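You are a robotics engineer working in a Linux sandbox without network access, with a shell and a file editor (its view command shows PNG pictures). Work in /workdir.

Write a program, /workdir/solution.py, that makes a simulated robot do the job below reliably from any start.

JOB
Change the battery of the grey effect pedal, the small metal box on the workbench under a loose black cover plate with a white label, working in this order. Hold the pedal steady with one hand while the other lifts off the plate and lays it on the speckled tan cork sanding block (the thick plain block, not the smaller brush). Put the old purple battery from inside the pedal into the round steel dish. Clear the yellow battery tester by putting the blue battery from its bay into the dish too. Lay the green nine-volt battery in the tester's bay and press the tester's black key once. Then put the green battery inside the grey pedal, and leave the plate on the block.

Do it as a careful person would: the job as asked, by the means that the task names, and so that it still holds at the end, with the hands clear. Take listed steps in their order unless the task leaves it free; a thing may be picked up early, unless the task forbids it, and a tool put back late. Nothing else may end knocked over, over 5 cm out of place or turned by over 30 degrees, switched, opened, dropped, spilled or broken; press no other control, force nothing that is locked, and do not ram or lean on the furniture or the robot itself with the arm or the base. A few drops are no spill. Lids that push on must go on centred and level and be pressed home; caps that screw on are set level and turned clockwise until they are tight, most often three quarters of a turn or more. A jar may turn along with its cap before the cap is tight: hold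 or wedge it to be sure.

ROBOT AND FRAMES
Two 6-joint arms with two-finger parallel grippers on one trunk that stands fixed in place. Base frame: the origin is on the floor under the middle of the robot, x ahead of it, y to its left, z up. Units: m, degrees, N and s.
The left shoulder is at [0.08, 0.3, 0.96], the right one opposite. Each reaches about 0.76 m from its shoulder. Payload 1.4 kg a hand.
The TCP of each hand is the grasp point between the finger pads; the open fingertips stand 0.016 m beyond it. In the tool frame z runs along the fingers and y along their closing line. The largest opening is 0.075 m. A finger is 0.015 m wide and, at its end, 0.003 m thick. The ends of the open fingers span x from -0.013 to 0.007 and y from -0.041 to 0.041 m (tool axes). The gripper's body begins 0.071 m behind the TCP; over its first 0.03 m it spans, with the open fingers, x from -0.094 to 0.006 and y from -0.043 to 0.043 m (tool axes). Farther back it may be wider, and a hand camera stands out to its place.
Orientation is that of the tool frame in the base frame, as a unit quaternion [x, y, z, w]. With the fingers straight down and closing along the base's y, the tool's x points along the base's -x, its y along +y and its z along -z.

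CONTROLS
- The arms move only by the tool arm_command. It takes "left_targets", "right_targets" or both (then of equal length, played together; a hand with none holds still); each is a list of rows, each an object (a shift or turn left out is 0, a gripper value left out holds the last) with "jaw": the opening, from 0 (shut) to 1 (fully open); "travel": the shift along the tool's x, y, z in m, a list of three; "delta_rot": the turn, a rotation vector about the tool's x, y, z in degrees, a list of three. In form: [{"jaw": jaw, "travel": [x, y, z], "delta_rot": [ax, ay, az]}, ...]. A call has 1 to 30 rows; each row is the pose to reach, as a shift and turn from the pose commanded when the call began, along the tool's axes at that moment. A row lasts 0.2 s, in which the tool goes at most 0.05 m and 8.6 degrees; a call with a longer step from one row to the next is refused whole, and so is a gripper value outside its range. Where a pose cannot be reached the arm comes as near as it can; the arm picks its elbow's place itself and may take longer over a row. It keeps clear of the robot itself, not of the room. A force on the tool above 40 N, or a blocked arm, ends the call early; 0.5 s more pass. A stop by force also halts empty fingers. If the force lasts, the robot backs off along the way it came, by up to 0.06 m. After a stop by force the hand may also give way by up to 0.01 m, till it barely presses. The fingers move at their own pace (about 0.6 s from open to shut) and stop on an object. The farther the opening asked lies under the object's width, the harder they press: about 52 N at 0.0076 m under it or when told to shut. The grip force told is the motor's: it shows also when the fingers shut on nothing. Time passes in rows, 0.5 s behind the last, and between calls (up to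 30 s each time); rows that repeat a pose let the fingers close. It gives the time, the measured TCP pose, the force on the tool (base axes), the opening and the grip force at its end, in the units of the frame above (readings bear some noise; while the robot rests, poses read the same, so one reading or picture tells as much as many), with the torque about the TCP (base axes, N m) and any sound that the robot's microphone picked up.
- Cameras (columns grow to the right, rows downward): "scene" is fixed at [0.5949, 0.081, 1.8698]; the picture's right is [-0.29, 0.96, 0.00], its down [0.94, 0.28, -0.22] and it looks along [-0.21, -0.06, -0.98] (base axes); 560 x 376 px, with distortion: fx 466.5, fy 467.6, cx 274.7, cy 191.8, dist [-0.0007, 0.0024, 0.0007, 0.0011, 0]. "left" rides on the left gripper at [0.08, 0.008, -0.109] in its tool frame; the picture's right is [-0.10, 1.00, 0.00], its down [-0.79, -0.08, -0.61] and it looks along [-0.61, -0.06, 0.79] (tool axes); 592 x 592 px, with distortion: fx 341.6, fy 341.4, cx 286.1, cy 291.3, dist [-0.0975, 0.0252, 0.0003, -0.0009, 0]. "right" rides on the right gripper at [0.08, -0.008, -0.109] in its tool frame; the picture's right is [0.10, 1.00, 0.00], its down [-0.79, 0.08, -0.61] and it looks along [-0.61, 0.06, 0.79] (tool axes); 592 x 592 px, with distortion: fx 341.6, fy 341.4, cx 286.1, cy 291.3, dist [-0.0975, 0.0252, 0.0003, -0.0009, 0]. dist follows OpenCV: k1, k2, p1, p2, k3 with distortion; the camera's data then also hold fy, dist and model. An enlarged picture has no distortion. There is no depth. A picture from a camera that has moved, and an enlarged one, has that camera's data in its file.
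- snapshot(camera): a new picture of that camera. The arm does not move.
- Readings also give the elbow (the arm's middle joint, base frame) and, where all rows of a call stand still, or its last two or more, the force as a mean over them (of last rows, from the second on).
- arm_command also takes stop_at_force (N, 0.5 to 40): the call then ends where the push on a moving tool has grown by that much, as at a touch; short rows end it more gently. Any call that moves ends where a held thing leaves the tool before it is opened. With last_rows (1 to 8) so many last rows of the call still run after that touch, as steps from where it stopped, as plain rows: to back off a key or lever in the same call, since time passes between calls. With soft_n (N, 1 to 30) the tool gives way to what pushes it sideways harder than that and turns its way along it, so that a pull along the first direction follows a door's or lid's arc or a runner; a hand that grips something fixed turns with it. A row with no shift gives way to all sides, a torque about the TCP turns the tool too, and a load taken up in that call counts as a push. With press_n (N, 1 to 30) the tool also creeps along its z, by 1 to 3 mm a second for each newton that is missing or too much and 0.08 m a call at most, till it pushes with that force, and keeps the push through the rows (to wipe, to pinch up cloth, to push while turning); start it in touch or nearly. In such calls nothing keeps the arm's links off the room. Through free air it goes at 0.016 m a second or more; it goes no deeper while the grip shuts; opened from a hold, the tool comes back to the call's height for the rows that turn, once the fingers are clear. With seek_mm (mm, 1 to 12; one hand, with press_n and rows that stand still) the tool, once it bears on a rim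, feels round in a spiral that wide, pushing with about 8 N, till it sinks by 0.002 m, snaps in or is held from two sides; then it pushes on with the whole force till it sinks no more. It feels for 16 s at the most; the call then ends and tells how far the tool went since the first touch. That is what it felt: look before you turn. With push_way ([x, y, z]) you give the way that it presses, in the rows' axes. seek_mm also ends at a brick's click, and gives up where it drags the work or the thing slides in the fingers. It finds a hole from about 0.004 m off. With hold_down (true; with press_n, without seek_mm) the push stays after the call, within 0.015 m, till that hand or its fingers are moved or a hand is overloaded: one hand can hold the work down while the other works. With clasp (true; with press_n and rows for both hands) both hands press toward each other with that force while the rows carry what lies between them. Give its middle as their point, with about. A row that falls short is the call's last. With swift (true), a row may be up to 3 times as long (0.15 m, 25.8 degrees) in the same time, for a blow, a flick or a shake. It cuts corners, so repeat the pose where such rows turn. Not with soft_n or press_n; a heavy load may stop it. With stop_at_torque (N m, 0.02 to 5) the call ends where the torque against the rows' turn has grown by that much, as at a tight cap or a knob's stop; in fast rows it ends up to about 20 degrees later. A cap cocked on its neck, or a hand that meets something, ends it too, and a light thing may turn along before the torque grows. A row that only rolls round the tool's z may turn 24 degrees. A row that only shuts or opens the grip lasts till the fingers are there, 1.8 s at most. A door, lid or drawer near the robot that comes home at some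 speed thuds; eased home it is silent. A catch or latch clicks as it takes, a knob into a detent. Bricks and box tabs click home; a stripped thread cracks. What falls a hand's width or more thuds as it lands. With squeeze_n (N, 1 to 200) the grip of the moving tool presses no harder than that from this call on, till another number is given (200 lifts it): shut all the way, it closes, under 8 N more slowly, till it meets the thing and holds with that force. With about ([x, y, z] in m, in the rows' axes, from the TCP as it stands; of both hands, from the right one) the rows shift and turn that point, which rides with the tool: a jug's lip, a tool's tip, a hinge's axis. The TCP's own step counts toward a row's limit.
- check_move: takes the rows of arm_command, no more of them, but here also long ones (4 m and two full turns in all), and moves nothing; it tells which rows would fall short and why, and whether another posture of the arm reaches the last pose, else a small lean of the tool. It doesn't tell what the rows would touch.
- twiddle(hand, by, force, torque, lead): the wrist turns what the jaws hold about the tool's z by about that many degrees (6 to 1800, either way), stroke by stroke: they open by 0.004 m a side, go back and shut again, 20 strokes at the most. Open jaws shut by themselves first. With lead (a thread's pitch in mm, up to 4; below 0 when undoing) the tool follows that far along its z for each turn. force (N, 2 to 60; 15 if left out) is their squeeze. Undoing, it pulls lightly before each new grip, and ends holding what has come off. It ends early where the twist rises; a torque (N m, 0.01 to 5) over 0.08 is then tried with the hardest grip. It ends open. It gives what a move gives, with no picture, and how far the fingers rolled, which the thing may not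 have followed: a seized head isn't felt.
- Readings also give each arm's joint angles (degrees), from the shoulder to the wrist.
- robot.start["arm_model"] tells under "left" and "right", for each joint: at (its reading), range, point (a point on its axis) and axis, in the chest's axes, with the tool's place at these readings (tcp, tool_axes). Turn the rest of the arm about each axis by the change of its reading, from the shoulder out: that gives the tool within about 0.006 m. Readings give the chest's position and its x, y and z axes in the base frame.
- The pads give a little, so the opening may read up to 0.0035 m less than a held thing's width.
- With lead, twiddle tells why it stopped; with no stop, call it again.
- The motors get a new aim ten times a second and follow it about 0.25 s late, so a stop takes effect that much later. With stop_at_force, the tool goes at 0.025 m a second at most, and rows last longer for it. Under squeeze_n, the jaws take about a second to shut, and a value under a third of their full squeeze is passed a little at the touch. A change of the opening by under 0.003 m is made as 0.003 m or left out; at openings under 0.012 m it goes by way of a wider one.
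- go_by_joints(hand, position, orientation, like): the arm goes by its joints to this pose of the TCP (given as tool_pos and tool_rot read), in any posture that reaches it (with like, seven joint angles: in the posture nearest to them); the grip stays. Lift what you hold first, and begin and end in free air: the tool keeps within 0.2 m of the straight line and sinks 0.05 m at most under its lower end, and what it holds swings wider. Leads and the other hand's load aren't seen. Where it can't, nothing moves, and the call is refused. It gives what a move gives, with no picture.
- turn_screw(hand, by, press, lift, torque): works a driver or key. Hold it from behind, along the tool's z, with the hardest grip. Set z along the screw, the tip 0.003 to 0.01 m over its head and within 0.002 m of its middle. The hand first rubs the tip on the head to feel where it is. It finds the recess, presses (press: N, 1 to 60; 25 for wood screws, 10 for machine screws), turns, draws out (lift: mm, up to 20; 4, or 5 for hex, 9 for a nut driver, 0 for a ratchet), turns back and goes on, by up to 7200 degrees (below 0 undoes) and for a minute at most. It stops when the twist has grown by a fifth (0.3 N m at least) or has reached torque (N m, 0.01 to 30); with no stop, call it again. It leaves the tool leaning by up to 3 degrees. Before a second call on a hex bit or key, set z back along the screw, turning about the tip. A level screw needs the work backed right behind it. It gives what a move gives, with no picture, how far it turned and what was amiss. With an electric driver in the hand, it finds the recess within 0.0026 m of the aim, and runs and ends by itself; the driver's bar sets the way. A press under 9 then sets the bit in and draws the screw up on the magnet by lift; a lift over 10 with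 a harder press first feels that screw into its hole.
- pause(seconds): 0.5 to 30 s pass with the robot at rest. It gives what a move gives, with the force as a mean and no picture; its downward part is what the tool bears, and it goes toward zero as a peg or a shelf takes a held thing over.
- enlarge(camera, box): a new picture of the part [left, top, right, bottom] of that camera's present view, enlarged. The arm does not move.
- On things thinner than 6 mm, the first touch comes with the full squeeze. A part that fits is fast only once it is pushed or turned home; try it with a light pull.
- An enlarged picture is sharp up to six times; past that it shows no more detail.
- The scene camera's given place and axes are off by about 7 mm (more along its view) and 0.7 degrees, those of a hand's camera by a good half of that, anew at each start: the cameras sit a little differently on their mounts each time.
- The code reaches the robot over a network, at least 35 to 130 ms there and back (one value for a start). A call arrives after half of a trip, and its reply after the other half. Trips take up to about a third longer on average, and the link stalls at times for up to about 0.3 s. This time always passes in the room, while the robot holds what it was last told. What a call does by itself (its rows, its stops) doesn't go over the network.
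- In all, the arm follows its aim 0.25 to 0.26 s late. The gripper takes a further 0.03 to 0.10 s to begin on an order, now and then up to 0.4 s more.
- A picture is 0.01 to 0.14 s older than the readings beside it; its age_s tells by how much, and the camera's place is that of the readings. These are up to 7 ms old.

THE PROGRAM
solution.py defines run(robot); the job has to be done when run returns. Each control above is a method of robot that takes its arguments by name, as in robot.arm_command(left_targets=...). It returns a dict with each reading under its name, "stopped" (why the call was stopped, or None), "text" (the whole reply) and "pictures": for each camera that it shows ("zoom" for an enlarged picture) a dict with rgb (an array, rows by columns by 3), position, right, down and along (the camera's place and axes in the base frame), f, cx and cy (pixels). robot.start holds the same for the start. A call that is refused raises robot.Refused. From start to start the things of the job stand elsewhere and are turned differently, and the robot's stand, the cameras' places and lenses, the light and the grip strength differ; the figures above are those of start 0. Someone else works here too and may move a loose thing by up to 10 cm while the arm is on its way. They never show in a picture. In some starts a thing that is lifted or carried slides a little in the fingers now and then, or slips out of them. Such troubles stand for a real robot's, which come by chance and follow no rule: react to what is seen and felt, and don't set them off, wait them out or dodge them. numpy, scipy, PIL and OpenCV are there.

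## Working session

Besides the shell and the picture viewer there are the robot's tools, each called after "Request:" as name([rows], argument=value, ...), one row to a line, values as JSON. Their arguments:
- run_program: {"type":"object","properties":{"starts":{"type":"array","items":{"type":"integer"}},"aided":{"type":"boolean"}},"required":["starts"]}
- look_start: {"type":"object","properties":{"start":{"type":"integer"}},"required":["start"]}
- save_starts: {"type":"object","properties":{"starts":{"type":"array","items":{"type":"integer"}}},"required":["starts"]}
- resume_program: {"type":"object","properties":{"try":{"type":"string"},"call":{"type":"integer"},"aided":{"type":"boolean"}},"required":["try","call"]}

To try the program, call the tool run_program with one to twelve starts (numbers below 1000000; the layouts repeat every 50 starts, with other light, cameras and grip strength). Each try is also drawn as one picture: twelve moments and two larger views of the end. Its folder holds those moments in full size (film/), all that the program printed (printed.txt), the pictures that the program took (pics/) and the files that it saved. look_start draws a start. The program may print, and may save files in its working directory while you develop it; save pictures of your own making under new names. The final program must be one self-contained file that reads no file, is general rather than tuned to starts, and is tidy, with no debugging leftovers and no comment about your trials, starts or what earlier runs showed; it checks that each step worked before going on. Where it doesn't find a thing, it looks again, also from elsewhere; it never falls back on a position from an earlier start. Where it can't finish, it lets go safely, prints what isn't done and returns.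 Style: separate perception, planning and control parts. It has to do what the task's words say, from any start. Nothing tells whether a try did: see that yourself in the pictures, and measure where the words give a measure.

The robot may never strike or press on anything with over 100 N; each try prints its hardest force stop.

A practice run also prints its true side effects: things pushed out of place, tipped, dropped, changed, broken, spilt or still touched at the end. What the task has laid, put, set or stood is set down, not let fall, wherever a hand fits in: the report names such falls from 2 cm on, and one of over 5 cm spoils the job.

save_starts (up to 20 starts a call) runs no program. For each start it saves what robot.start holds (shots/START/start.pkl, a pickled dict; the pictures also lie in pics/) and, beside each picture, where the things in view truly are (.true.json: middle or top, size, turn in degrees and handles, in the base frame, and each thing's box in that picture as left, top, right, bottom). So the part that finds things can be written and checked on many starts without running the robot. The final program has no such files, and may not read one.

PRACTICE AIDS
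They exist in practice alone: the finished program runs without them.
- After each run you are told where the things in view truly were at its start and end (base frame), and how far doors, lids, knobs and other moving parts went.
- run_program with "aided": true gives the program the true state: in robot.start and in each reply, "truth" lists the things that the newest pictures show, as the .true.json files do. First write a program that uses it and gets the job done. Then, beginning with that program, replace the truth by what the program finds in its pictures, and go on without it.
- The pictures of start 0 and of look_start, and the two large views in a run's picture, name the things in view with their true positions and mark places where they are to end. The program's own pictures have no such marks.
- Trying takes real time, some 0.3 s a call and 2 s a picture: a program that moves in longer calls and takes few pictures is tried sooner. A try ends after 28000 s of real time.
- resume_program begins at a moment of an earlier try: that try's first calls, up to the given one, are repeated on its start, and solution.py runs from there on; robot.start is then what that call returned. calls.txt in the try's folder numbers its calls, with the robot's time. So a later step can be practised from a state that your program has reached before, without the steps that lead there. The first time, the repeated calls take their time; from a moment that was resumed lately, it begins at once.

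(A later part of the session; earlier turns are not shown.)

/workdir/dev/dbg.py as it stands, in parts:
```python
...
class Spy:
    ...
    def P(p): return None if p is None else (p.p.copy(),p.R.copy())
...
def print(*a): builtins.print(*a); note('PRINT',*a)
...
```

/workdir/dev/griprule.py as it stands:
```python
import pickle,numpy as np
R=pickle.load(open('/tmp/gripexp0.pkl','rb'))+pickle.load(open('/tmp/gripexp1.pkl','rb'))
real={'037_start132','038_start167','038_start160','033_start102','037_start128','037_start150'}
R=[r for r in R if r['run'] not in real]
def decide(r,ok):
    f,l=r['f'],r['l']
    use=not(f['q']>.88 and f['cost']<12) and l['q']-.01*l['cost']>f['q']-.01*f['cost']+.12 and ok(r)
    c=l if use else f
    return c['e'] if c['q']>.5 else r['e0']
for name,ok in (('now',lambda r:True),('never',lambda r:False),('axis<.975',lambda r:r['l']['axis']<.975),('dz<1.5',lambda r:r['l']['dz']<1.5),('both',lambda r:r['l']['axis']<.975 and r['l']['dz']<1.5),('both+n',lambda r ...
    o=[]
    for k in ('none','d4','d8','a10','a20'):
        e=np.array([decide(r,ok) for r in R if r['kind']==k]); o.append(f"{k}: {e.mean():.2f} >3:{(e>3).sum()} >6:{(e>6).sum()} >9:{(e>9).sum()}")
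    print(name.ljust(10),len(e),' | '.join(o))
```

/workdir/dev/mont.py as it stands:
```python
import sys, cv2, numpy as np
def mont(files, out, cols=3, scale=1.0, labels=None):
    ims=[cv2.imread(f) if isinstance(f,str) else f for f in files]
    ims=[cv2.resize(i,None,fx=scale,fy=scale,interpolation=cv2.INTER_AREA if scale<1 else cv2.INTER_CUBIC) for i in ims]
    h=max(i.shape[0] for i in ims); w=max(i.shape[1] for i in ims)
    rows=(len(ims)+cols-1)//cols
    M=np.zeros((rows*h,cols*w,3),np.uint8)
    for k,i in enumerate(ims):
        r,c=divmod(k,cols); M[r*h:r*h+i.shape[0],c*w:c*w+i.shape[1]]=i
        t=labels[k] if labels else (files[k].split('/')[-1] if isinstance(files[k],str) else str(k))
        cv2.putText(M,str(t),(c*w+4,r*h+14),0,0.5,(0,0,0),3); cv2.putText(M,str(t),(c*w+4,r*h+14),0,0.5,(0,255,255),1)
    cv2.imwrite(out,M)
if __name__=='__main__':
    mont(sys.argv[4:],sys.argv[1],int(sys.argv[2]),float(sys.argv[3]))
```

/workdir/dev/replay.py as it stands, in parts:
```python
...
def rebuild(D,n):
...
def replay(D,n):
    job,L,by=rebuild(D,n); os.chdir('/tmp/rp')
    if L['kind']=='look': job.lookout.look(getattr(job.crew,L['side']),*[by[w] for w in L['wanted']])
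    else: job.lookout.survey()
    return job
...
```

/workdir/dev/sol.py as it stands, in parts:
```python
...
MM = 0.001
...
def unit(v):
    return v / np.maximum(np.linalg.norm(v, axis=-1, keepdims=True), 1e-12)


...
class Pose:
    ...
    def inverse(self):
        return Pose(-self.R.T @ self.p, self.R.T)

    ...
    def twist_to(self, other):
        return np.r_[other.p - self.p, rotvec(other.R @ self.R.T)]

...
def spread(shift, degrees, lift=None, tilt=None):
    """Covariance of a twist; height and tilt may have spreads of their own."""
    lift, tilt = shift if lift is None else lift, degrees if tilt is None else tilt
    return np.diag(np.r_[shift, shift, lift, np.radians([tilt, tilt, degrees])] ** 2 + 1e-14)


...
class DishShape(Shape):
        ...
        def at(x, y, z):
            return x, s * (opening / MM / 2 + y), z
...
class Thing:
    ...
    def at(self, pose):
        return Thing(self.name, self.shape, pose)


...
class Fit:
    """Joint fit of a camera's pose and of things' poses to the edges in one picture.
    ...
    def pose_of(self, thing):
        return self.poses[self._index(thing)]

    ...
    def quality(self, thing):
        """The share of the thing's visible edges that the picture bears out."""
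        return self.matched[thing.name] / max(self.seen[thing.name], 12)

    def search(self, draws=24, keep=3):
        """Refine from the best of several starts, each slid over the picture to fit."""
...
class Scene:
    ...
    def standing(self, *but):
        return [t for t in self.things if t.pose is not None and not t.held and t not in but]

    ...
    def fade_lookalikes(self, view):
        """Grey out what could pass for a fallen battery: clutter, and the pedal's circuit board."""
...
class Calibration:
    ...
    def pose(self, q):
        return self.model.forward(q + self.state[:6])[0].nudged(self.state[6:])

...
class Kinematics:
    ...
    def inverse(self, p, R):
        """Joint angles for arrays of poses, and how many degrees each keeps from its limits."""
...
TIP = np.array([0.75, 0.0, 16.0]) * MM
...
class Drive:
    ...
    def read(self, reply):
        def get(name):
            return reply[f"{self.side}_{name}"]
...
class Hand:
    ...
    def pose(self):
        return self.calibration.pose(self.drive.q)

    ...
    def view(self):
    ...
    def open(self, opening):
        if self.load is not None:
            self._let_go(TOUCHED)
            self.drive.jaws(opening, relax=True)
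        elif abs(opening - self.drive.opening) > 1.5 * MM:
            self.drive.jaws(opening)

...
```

```bash
cd /workdir && cat dev/replay.py; cat > dev/t91.py <<'EOF'
import os,sys; os.environ['QUIET']='1'
exec(open('/workdir/dev/replay.py').read().split("if __name__")[0])
run=sys.argv[1]; D=pickle.load(open(f'/workdir/runs/{run}/looks.pkl','rb'))
for n in map(int,sys.argv[2:]):
    job,L,by=rebuild(D,n); l=[x for x in D['looks'] if x.get('n')==n][0]
    hand=getattr(job.crew,l['side']); view=hand.view(); job.scene.fade_lookalikes(view); others=job.scene.standing()
    load=hand.load.at(hand.pose@hand.firm_grip.inverse()); R=hand.pose.R
    slopes=np.kron(np.eye(2),R); slopes[:3,3:]=np.cross(R.T,load.pose.p-hand.pose(TIP)).T
    depth=np.r_[unit(load.pose.p-view.pose.p)*2*MM,0,0,0]
    for slide,swing in ((1.2*MM,2),(5*MM,12),(5*MM,20)):
        play=np.diag(np.r_[slide,0.8*MM,slide,np.radians([1.5,swing,1.5])]**2)
        F=Fit(view,spread(0,0),[(load,slopes@play@slopes.T+np.outer(depth,depth))],others).search(12,2); P=F.pose_of(load)
        print(n,swing,'q %.2f'%F.quality(load),F.seen[load.name],'cost %.1f'%F.cost,load.pose.twist_to(P)*np.r_[[1e3]*3,[57.3]*3],'axis %.2f'%abs(unit(P.p-view.pose.p)@P.R[:,0]),l['truth'][load.name].get('tilt'))
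EOF
OMP_NUM_THREADS=1 timeout 200 python3 dev/t91.py 052_start253 56 58 64 70 76 82; sed -n 37,65p runs/052_start253/trace.txt | cut -c1-150; cd runs/052_start253 && python3 ../../dev/mont.py ../../view/a.png 3 0.5 v056_left.jpg v058_left.jpg v076_left.jpg
```

```text
"""Offline replay of one look: replay(run, n) rebuilds the state and calls Lookout.look again."""
import sys,os; sys.path.insert(0,'/workdir/dev')
src=open('/workdir/dev/sol.py').read()+open('/workdir/dev/dbg.py').read().replace("open('trace.txt','w')","open(os.devnull,'w') if os.environ.get('QUIET') else __import__('sys').stdout")
exec(src)
import glob
os.makedirs('/tmp/rp',exist_ok=True)
class Fake:
    Refused=RuntimeError
    def __init__(s,start,L): s.start=start; s.L=L; s.truth=L['truth']; s.picn=L['n']; s.pic=dict(L['pic']); s.pic['rgb']=cv2.imdecode(L['pic']['rgb'],1)[:,:,::-1].copy()
    def snapshot(s,camera): return {'pictures':{camera:s.pic}}
def load(run):
    return pickle.load(open(glob.glob(f'/workdir/runs/{run}*/looks.pkl')[0],'rb'))
def rebuild(D,n):
    L=next(l for l in D['looks'] if l.get('n')==n); start=dict(D['start'])
    start['pictures']=pickle.load(open('/workdir/shots/0/start.pkl','rb'))['pictures']
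    job=Job(Fake(start,L)); P=lambda p:None if p is None else Pose(*p)
    by={t.name:t for t in job.scene.things}
    for name,p,d,h in L['things']: by[name].pose,by[name].doubt,by[name].held=P(p),d,h
    for l in D['looks']:
        for nm,_,_,h in l['things']: by[nm].handled|=h and l.get('n',1e9)<n
    for name,v in L.get('trust',{}).items(): by[name].trust=v
    for h in job.crew.hands:
        s=L['hands'][h.side]; h.drive.q,h.drive.opening=s['q'],s['opening']; c=h.calibration; c.state,c.cov,c.last=s['state'].copy(),s['cov'].copy(),s['last']
        LL=[l for l in D['looks'] if 'n' in l]
        for a,b in zip(LL,LL[1:]):
            if a['n']<n and a['side']==h.side:
                c2=Calibration(h.drive.model); c2.state=b['hands'][h.side]['state']; q=a['hands'][h.side]['q']; c.map_shifts.append(c2.pose(q).p-h.drive.model.forward(q)[0].p)
        h.mount,h.gains,h.load,h.grip,h.firm_grip=P(s['mount']),s['gains'],by.get(s['load']),P(s['grip']),P(s['firm'])
    job.lookout.gains=L['gains']; job.crew.park=lambda *a:None
    return job,L,by
def replay(D,n):
    job,L,by=rebuild(D,n); os.chdir('/tmp/rp')
    if L['kind']=='look': job.lookout.look(getattr(job.crew,L['side']),*[by[w] for w in L['wanted']])
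    else: job.lookout.survey()
    return job
if __name__=='__main__':
    D=load(sys.argv[1])
    for n in (map(int,sys.argv[2:]) if sys.argv[2:] else [l['n'] for l in D['looks'] if 'n' in l]): replay(D,n)
56 2 q 0.22 189 cost 13.1 [-2.5 -1.3  5.7 -3.   1.3 -1.9] axis 0.97 21
56 12 q 0.00 0 cost 5.0 [-0.4  0.3 -8.2 10.   0.4  1.2] axis 1.00 21
56 20 q 0.00 0 cost 0.9 [  1.6  -2.7 -10.1  11.5  -0.2   2.5] axis 1.00 21
58 2 q 0.26 183 cost 15.2 [ 5.4 -0.2 -3.1  1.9 -0.4  4.7] axis 0.98 17
58 12 q 0.52 58 cost 2.6 [ 1.6 -7.5 -6.6  7.2  0.2  1.8] axis 0.99 17
58 20 q 0.34 136 cost 14.0 [ 5.1 -6.1 -2.3  3.3 -0.7  5.4] axis 0.98 17
64 2 q 0.28 188 cost 19.6 [ 5.1 -2.1 -4.   2.2 -2.5  5. ] axis 0.98 16
64 12 q 0.32 184 cost 19.6 [ 6.5  1.8 -5.6 -1.  -0.7  6. ] axis 0.96 16
64 20 q 0.32 180 cost 20.9 [ 6.9  1.4 -5.6 -1.2 -0.2  6.2] axis 0.96 16
70 2 q 0.30 191 cost 20.6 [ 4.9 -2.4 -3.5  0.9 -2.9  4.7] axis 0.97 14
70 12 q 0.27 182 cost 1.1 [0.  1.7 0.6 2.4 1.1 0.2] axis 0.98 14
70 20 q 0.27 180 cost 1.3 [-0.   2.1  0.7  2.3  1.1  0.3] axis 0.98 14
76 2 q 0.30 184 cost 24.3 [ 6.1 -3.8 -0.6  1.7 -0.8  6.5] axis 0.98 14
76 12 q 0.24 192 cost 1.0 [ 0.1 -3.3  0.4  1.   1.   0.3] axis 0.98 14
76 20 q 0.25 192 cost 1.0 [ 0.  -3.5  0.4  1.   1.   0.2] axis 0.98 14
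82 2 q 0.28 189 cost 15.0 [ 4.  -1.5 -5.4  3.8 -1.7  3.3] axis 0.98 14
82 12 q 0.24 193 cost 1.1 [-0.1 -4.2  0.3  0.9  1.   0.3] axis 0.98 14
82 20 q 0.25 192 cost 1.1 [-0.1 -4.   0.3  0.9  1.   0.3] axis 0.98 14
 approach left plate cost 2.96 at [447.2  31.7 936.4] yaw -1 pitch 40 roll 0 open 75
   #30 t=88 left rows=21  [412.9  40.9 952.8] w=75.0 g=0 F= [-2.9  3.2 -1.9]
  look #31 left 1.7s/m52 corr [-1.7 -1.2  0.6  0.2  0.3  0. ] pla 0.73/206 e[ 8.5 -3.7  0.5]0 | ped 0.89/128 e[ 9.5 -4.1  0. ]1 | tes 0.79/126 e[ 8.  
   #32 t=91 left rows=2  [415.9  40.2 945.2] w=75.0 g=0 F= [-1.9  1.6  0.2]
  look #33 left 1.6s/m53 corr [-0.4 -0.5  0.   0.   0.1  0. ] pla 0.73/206 e[ 8.6 -3.8  0.5]0 | ped 0.91/135 e[ 9.7 -4.1  0. ]1 | tes 0.78/126 e[ 7.4 
  steer miss [0.6 1.6 1.9 0.2] angle 0.3
   #34 t=94 left rows=5  [417.2  40.8 930.7] w=75.0 g=0 F= [-0.7 -0.6  3.3]
  lowered; off by [-0.2 -0.   0.6] (0.0, np.float64(0.0036666666702155717)) {}
  slide in [25.7  0.   0. ]
  look #35 left 1.6s/m56 corr [-0.6 -1.1  0.   0.  -0.1  0. ] pla 0.75/206 e[ 8.5 -3.6  0.5]0 | ped 0.90/125 e[10.  -3.8  0. ]0 | tes 0.70/112 e[ 6.9 
   #36 t=97 left rows=2  [417.1  42.1 930.2] w=75.0 g=0 F= [0.2 0.9 0.5]
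   #37 t=98 left rows=3  [424.7  40.6 931. ] w=75.0 g=0 F= [-4.   2.2  0.6]
  look #38 left 1.6s/m56 corr [-0.1 -0.2 -0.4 -0.   0.  -0. ] pla 0.76/206 e[ 8.4 -3.6  0.5]-0 | ped 0.89/123 e[ 9.9 -3.9  0. ]0 | tes 0.70/120 e[ 6.9
   #39 t=101 left rows=2  [425.5  43.4 930.1] w=75.0 g=0 F= [-1.1  1.5  0. ]
   #40 t=102 left rows=2  [425.5  43.  929.7] w=75.0 g=0 F= [-3.2  3.3 -0.6]
   #41 t=103 left rows=2  [425.6  43.1 929.8] w=75.0 g=0 F= [-2.5  0.5 -0.5]
   #42 t=104 left rows=2  [425.5  43.1 929.7] w=75.0 g=0 F= [0.8 0.1 0.1]
   #43 t=105 left rows=3  [432.4  42.1 930.9] w=75.0 g=0 F= [-3.5  3.2 -1. ]
  look #44 left 0.9s/m55 corr [ 0.1  0.1  0.2 -0.1  0.  -0. ] pla 0.75/206 e[ 8.4 -3.5  0.5]0 | ped 0.87/115 e[ 9.9 -3.8  0. ]1 | tes 0.73/128 e[ 7.  
   #45 t=107 left rows=3  [439.6  41.3 930.9] w=75.0 g=0 F= [-4.   2.5 -0.9]
  look #46 left 1.4s/m55 corr [ 0.6  0.2 -0.3 -0.  -0.  -0. ] pla 0.76/205 e[ 8.5 -3.7  0.5]-0 | ped 0.85/109 e[10.1 -3.9  0. ]1 | tes 0.74/136 e[ 7. 
   #47 t=110 left rows=2  [439.7  41.3 931.1] w=75.0 g=0 F= [-2.7  1.5  0.1]
   #48 t=111 left rows=2  [439.9  41.6 931.1] w=75.0 g=0 F= [-2.7  2.1  0.4]
   #49 t=112 left rows=2  [441.3  41.2 929.3] w=75.0 g=0 F= [-4.1  2.9 -1.3]
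  look #50 left 0.9s/m55 corr [-0.1  0.1  0.1  0.   0.  -0. ] pla 0.76/203 e[ 8.6 -3.6  0.5]-0 | ped 0.86/109 e[10.3 -4.   0. ]1 | tes 0.72/135 e[ 6.9
   #51 t=114 left rows=1 jaw=0.0 [441.5  41.3 929.4] w=71.1 g=53 F= [-2.6  1.2 -0.3]
   #52 t=115 left rows=3  [438.6  43.7 942.4] w=71.1 g=53 F= [-0.7  1.2 -4.1]
  look #53 left 1.5s/m50 corr [ 0.4  0.2 -0.6  0.   0.3 -0. ] pla* 0.78/189 e[ 8.8 -3.7  0.3]1 | ped 0.80/53 e[10.2 -3.5  0. ]0 | tes 0.81/148 e[ 7.3 
     grip [-40.8   0.2  41.8]  yaw 0 pitch 38 roll 2 load tilt [-1.4  1. ]
```

View /workdir/view/a.png

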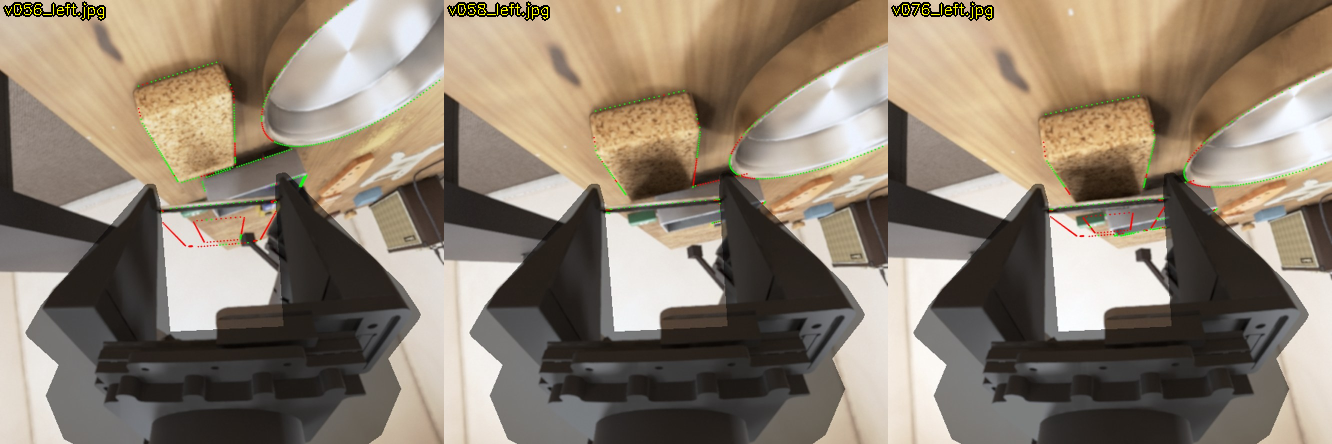

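```bash
cd /workdir && ls /tmp/gripexp*.pkl && cat > dev/t92.py <<'EOF'
src=open('dev/griprule.py').read()
for sel in ("r['load']=='plate'","r['load']!='plate'"):
    print(sel); exec(src.replace("if r['run'] not in real]",f"if r['run'] not in real and {sel}]"))
EOF
python3 dev/t92.py; grep -h -B1 SLID runs/0[34]*/trace.txt | grep -o "pla\* [^|]*" | head -20; python3 - <<'EOF'
import glob,re
# plate height error while carried
for f in sorted(glob.glob('/workdir/runs/0[345]*/trace.txt')):
    z=[(float(m[0]),float(m[1].split()[2])) for m in re.findall(r'pla\* ([\d.]+)/\d+ e\[([^]]*)\]',open(f).read())]
    if z and max(abs(b) for a,b in z)>5: print(f.split('/')[-2],z[:7])
EOF
```

```text
/tmp/gripexp0.pkl
/tmp/gripexp1.pkl
r['load']=='plate'
now        25 none: 1.63 >3:2 >6:1 >9:1 | d4: 1.57 >3:3 >6:1 >9:1 | d8: 1.60 >3:3 >6:1 >9:0 | a10: 2.66 >3:5 >6:3 >9:3 | a20: 9.18 >3:17 >6:14 >9:9
never      25 none: 1.24 >3:1 >6:0 >9:0 | d4: 1.31 >3:2 >6:0 >9:0 | d8: 1.77 >3:4 >6:2 >9:0 | a10: 7.27 >3:23 >6:13 >9:11 | a20: 22.05 >3:25 >6:25 >9:25
axis<.975  25 none: 1.24 >3:1 >6:0 >9:0 | d4: 1.32 >3:2 >6:0 >9:0 | d8: 1.54 >3:2 >6:1 >9:0 | a10: 3.05 >3:6 >6:4 >9:4 | a20: 10.03 >3:18 >6:15 >9:10
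dz<1.5     25 none: 1.63 >3:2 >6:1 >9:1 | d4: 1.57 >3:3 >6:1 >9:1 | d8: 1.60 >3:3 >6:1 >9:0 | a10: 3.44 >3:11 >6:4 >9:3 | a20: 11.93 >3:19 >6:16 >9:14
both       25 none: 1.24 >3:1 >6:0 >9:0 | d4: 1.32 >3:2 >6:0 >9:0 | d8: 1.54 >3:2 >6:1 >9:0 | a10: 3.83 >3:12 >6:5 >9:4 | a20: 12.78 >3:20 >6:17 >9:15
both+n     25 none: 1.24 >3:1 >6:0 >9:0 | d4: 1.32 >3:2 >6:0 >9:0 | d8: 1.54 >3:2 >6:1 >9:0 | a10: 3.83 >3:12 >6:5 >9:4 | a20: 12.78 >3:20 >6:17 >9:15
both2.5    25 none: 1.24 >3:1 >6:0 >9:0 | d4: 1.32 >3:2 >6:0 >9:0 | d8: 1.54 >3:2 >6:1 >9:0 | a10: 3.83 >3:12 >6:5 >9:4 | a20: 12.78 >3:20 >6:17 >9:15
r['load']!='plate'
now        156 none: 1.31 >3:13 >6:3 >9:2 | d4: 1.68 >3:18 >6:5 >9:3 | d8: 2.63 >3:48 >6:20 >9:4 | a10: 3.09 >3:66 >6:13 >9:10 | a20: 5.45 >3:93 >6:68 >9:30
never      156 none: 1.06 >3:6 >6:0 >9:0 | d4: 1.52 >3:17 >6:2 >9:0 | d8: 6.33 >3:121 >6:112 >9:1 | a10: 3.42 >3:112 >6:1 >9:0 | a20: 6.51 >3:156 >6:114 >9:3
axis<.975  156 none: 1.14 >3:10 >6:0 >9:0 | d4: 1.56 >3:18 >6:3 >9:1 | d8: 2.84 >3:50 >6:28 >9:3 | a10: 2.56 >3:66 >6:2 >9:1 | a20: 4.64 >3:93 >6:69 >9:10
dz<1.5     156 none: 1.25 >3:10 >6:3 >9:2 | d4: 1.64 >3:17 >6:4 >9:2 | d8: 2.57 >3:48 >6:20 >9:2 | a10: 3.03 >3:65 >6:12 >9:9 | a20: 5.42 >3:93 >6:70 >9:28
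both       156 none: 1.08 >3:7 >6:0 >9:0 | d4: 1.52 >3:17 >6:2 >9:0 | d8: 2.78 >3:50 >6:28 >9:1 | a10: 2.50 >3:65 >6:1 >9:0 | a20: 4.59 >3:93 >6:71 >9:8
both+n     156 none: 1.06 >3:6 >6:0 >9:0 | d4: 1.54 >3:18 >6:2 >9:0 | d8: 2.85 >3:50 >6:31 >9:1 | a10: 2.50 >3:65 >6:1 >9:0 | a20: 4.59 >3:93 >6:71 >9:8
both2.5    156 none: 1.10 >3:8 >6:0 >9:0 | d4: 1.56 >3:18 >6:3 >9:1 | d8: 2.78 >3:50 >6:28 >9:1 | a10: 2.51 >3:66 >6:1 >9:0 | a20: 4.57 >3:93 >6:69 >9:8
pla* 0.70/67 e[-3.3 -8.9  3.5]-0 
033_start103 [(0.81, -0.5), (0.47, 20.4), (0.36, 14.2), (0.7, 3.5), (0.71, 3.5), (0.49, 3.4), (0.5, 3.4)]
052_start253 [(0.78, 0.3), (0.0, 13.7), (0.76, 13.8), (0.32, 14.2), (0.27, 13.5), (0.24, 12.4), (0.24, 12.2)]
```

```bash
cd /workdir && grep -h "^\s*# \|  # " src/*.py | grep -v "# ====" | sed 's/^ *//' | cut -c1-110; grep -n -i "trial\|start [0-9]\|earlier run\|TODO\|debug\|truth\|open(\"\|pickle" src/*.py; python3 -m pyflakes dev/sol.py 2>&1 | head
```

```text
# Geometry
# Models: the looks and shapes of the things and of the hand (mm, about each thing's middle)
# Picture channels, each scaled so that a clear edge is a step of about 1.
# The bench's wood (red, green, blue), and each battery's range of hue and least saturation.
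# The floor of the tester's bay, the top of its key, and the floor of the pedal's compartment.
# Along the bay and the key the case is lower than its overall box.
# Smooth sandpaper covers the lower part of the long sides.
# Perception: pictures, and fitting shapes to them
# How well the pose of a thing is known: from afar, from close by, after a touch, after a fall.
# In a blurred picture, colour spills from the brighter side of an edge to the darker.
# Perception: finding a thing anywhere on the bench
# Perception: keeping track of the things
# The bench begins at the row from which on most of what is in view is wood. A floor can
# look like wood too, so no place is nearer than the things that stand on the bench.
# Planning: the arm's geometry
# Planning: where things are to go
# Planning: grasps, places and routes
# Swung far ahead, the hand's camera has only a grazing view.
# Control: driving the joints
# Control: a hand with its camera
# Seeing
# One picture tells distances worst, so the pick may have been off along the line of sight.
# A load does not slide upward, and one that is seen end-on shows too little to tell.
# Moving
# Gripping
# A battery held by its ends is shorter where the fingers are over its terminals.
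# Control: both hands, and getting the cameras to where they see
# Control: the job
# What is in the way of a blocked hand may be the other one, so that goes first.
# The soft arm lags behind its aim while it pulls.
# From one side alone, a battery that leans on the bay's wall can pass for a level one.
except Exception as reason:  # Whatever stops the job, the hands are to let go safely.
python3.13: No module named pyflakes
```

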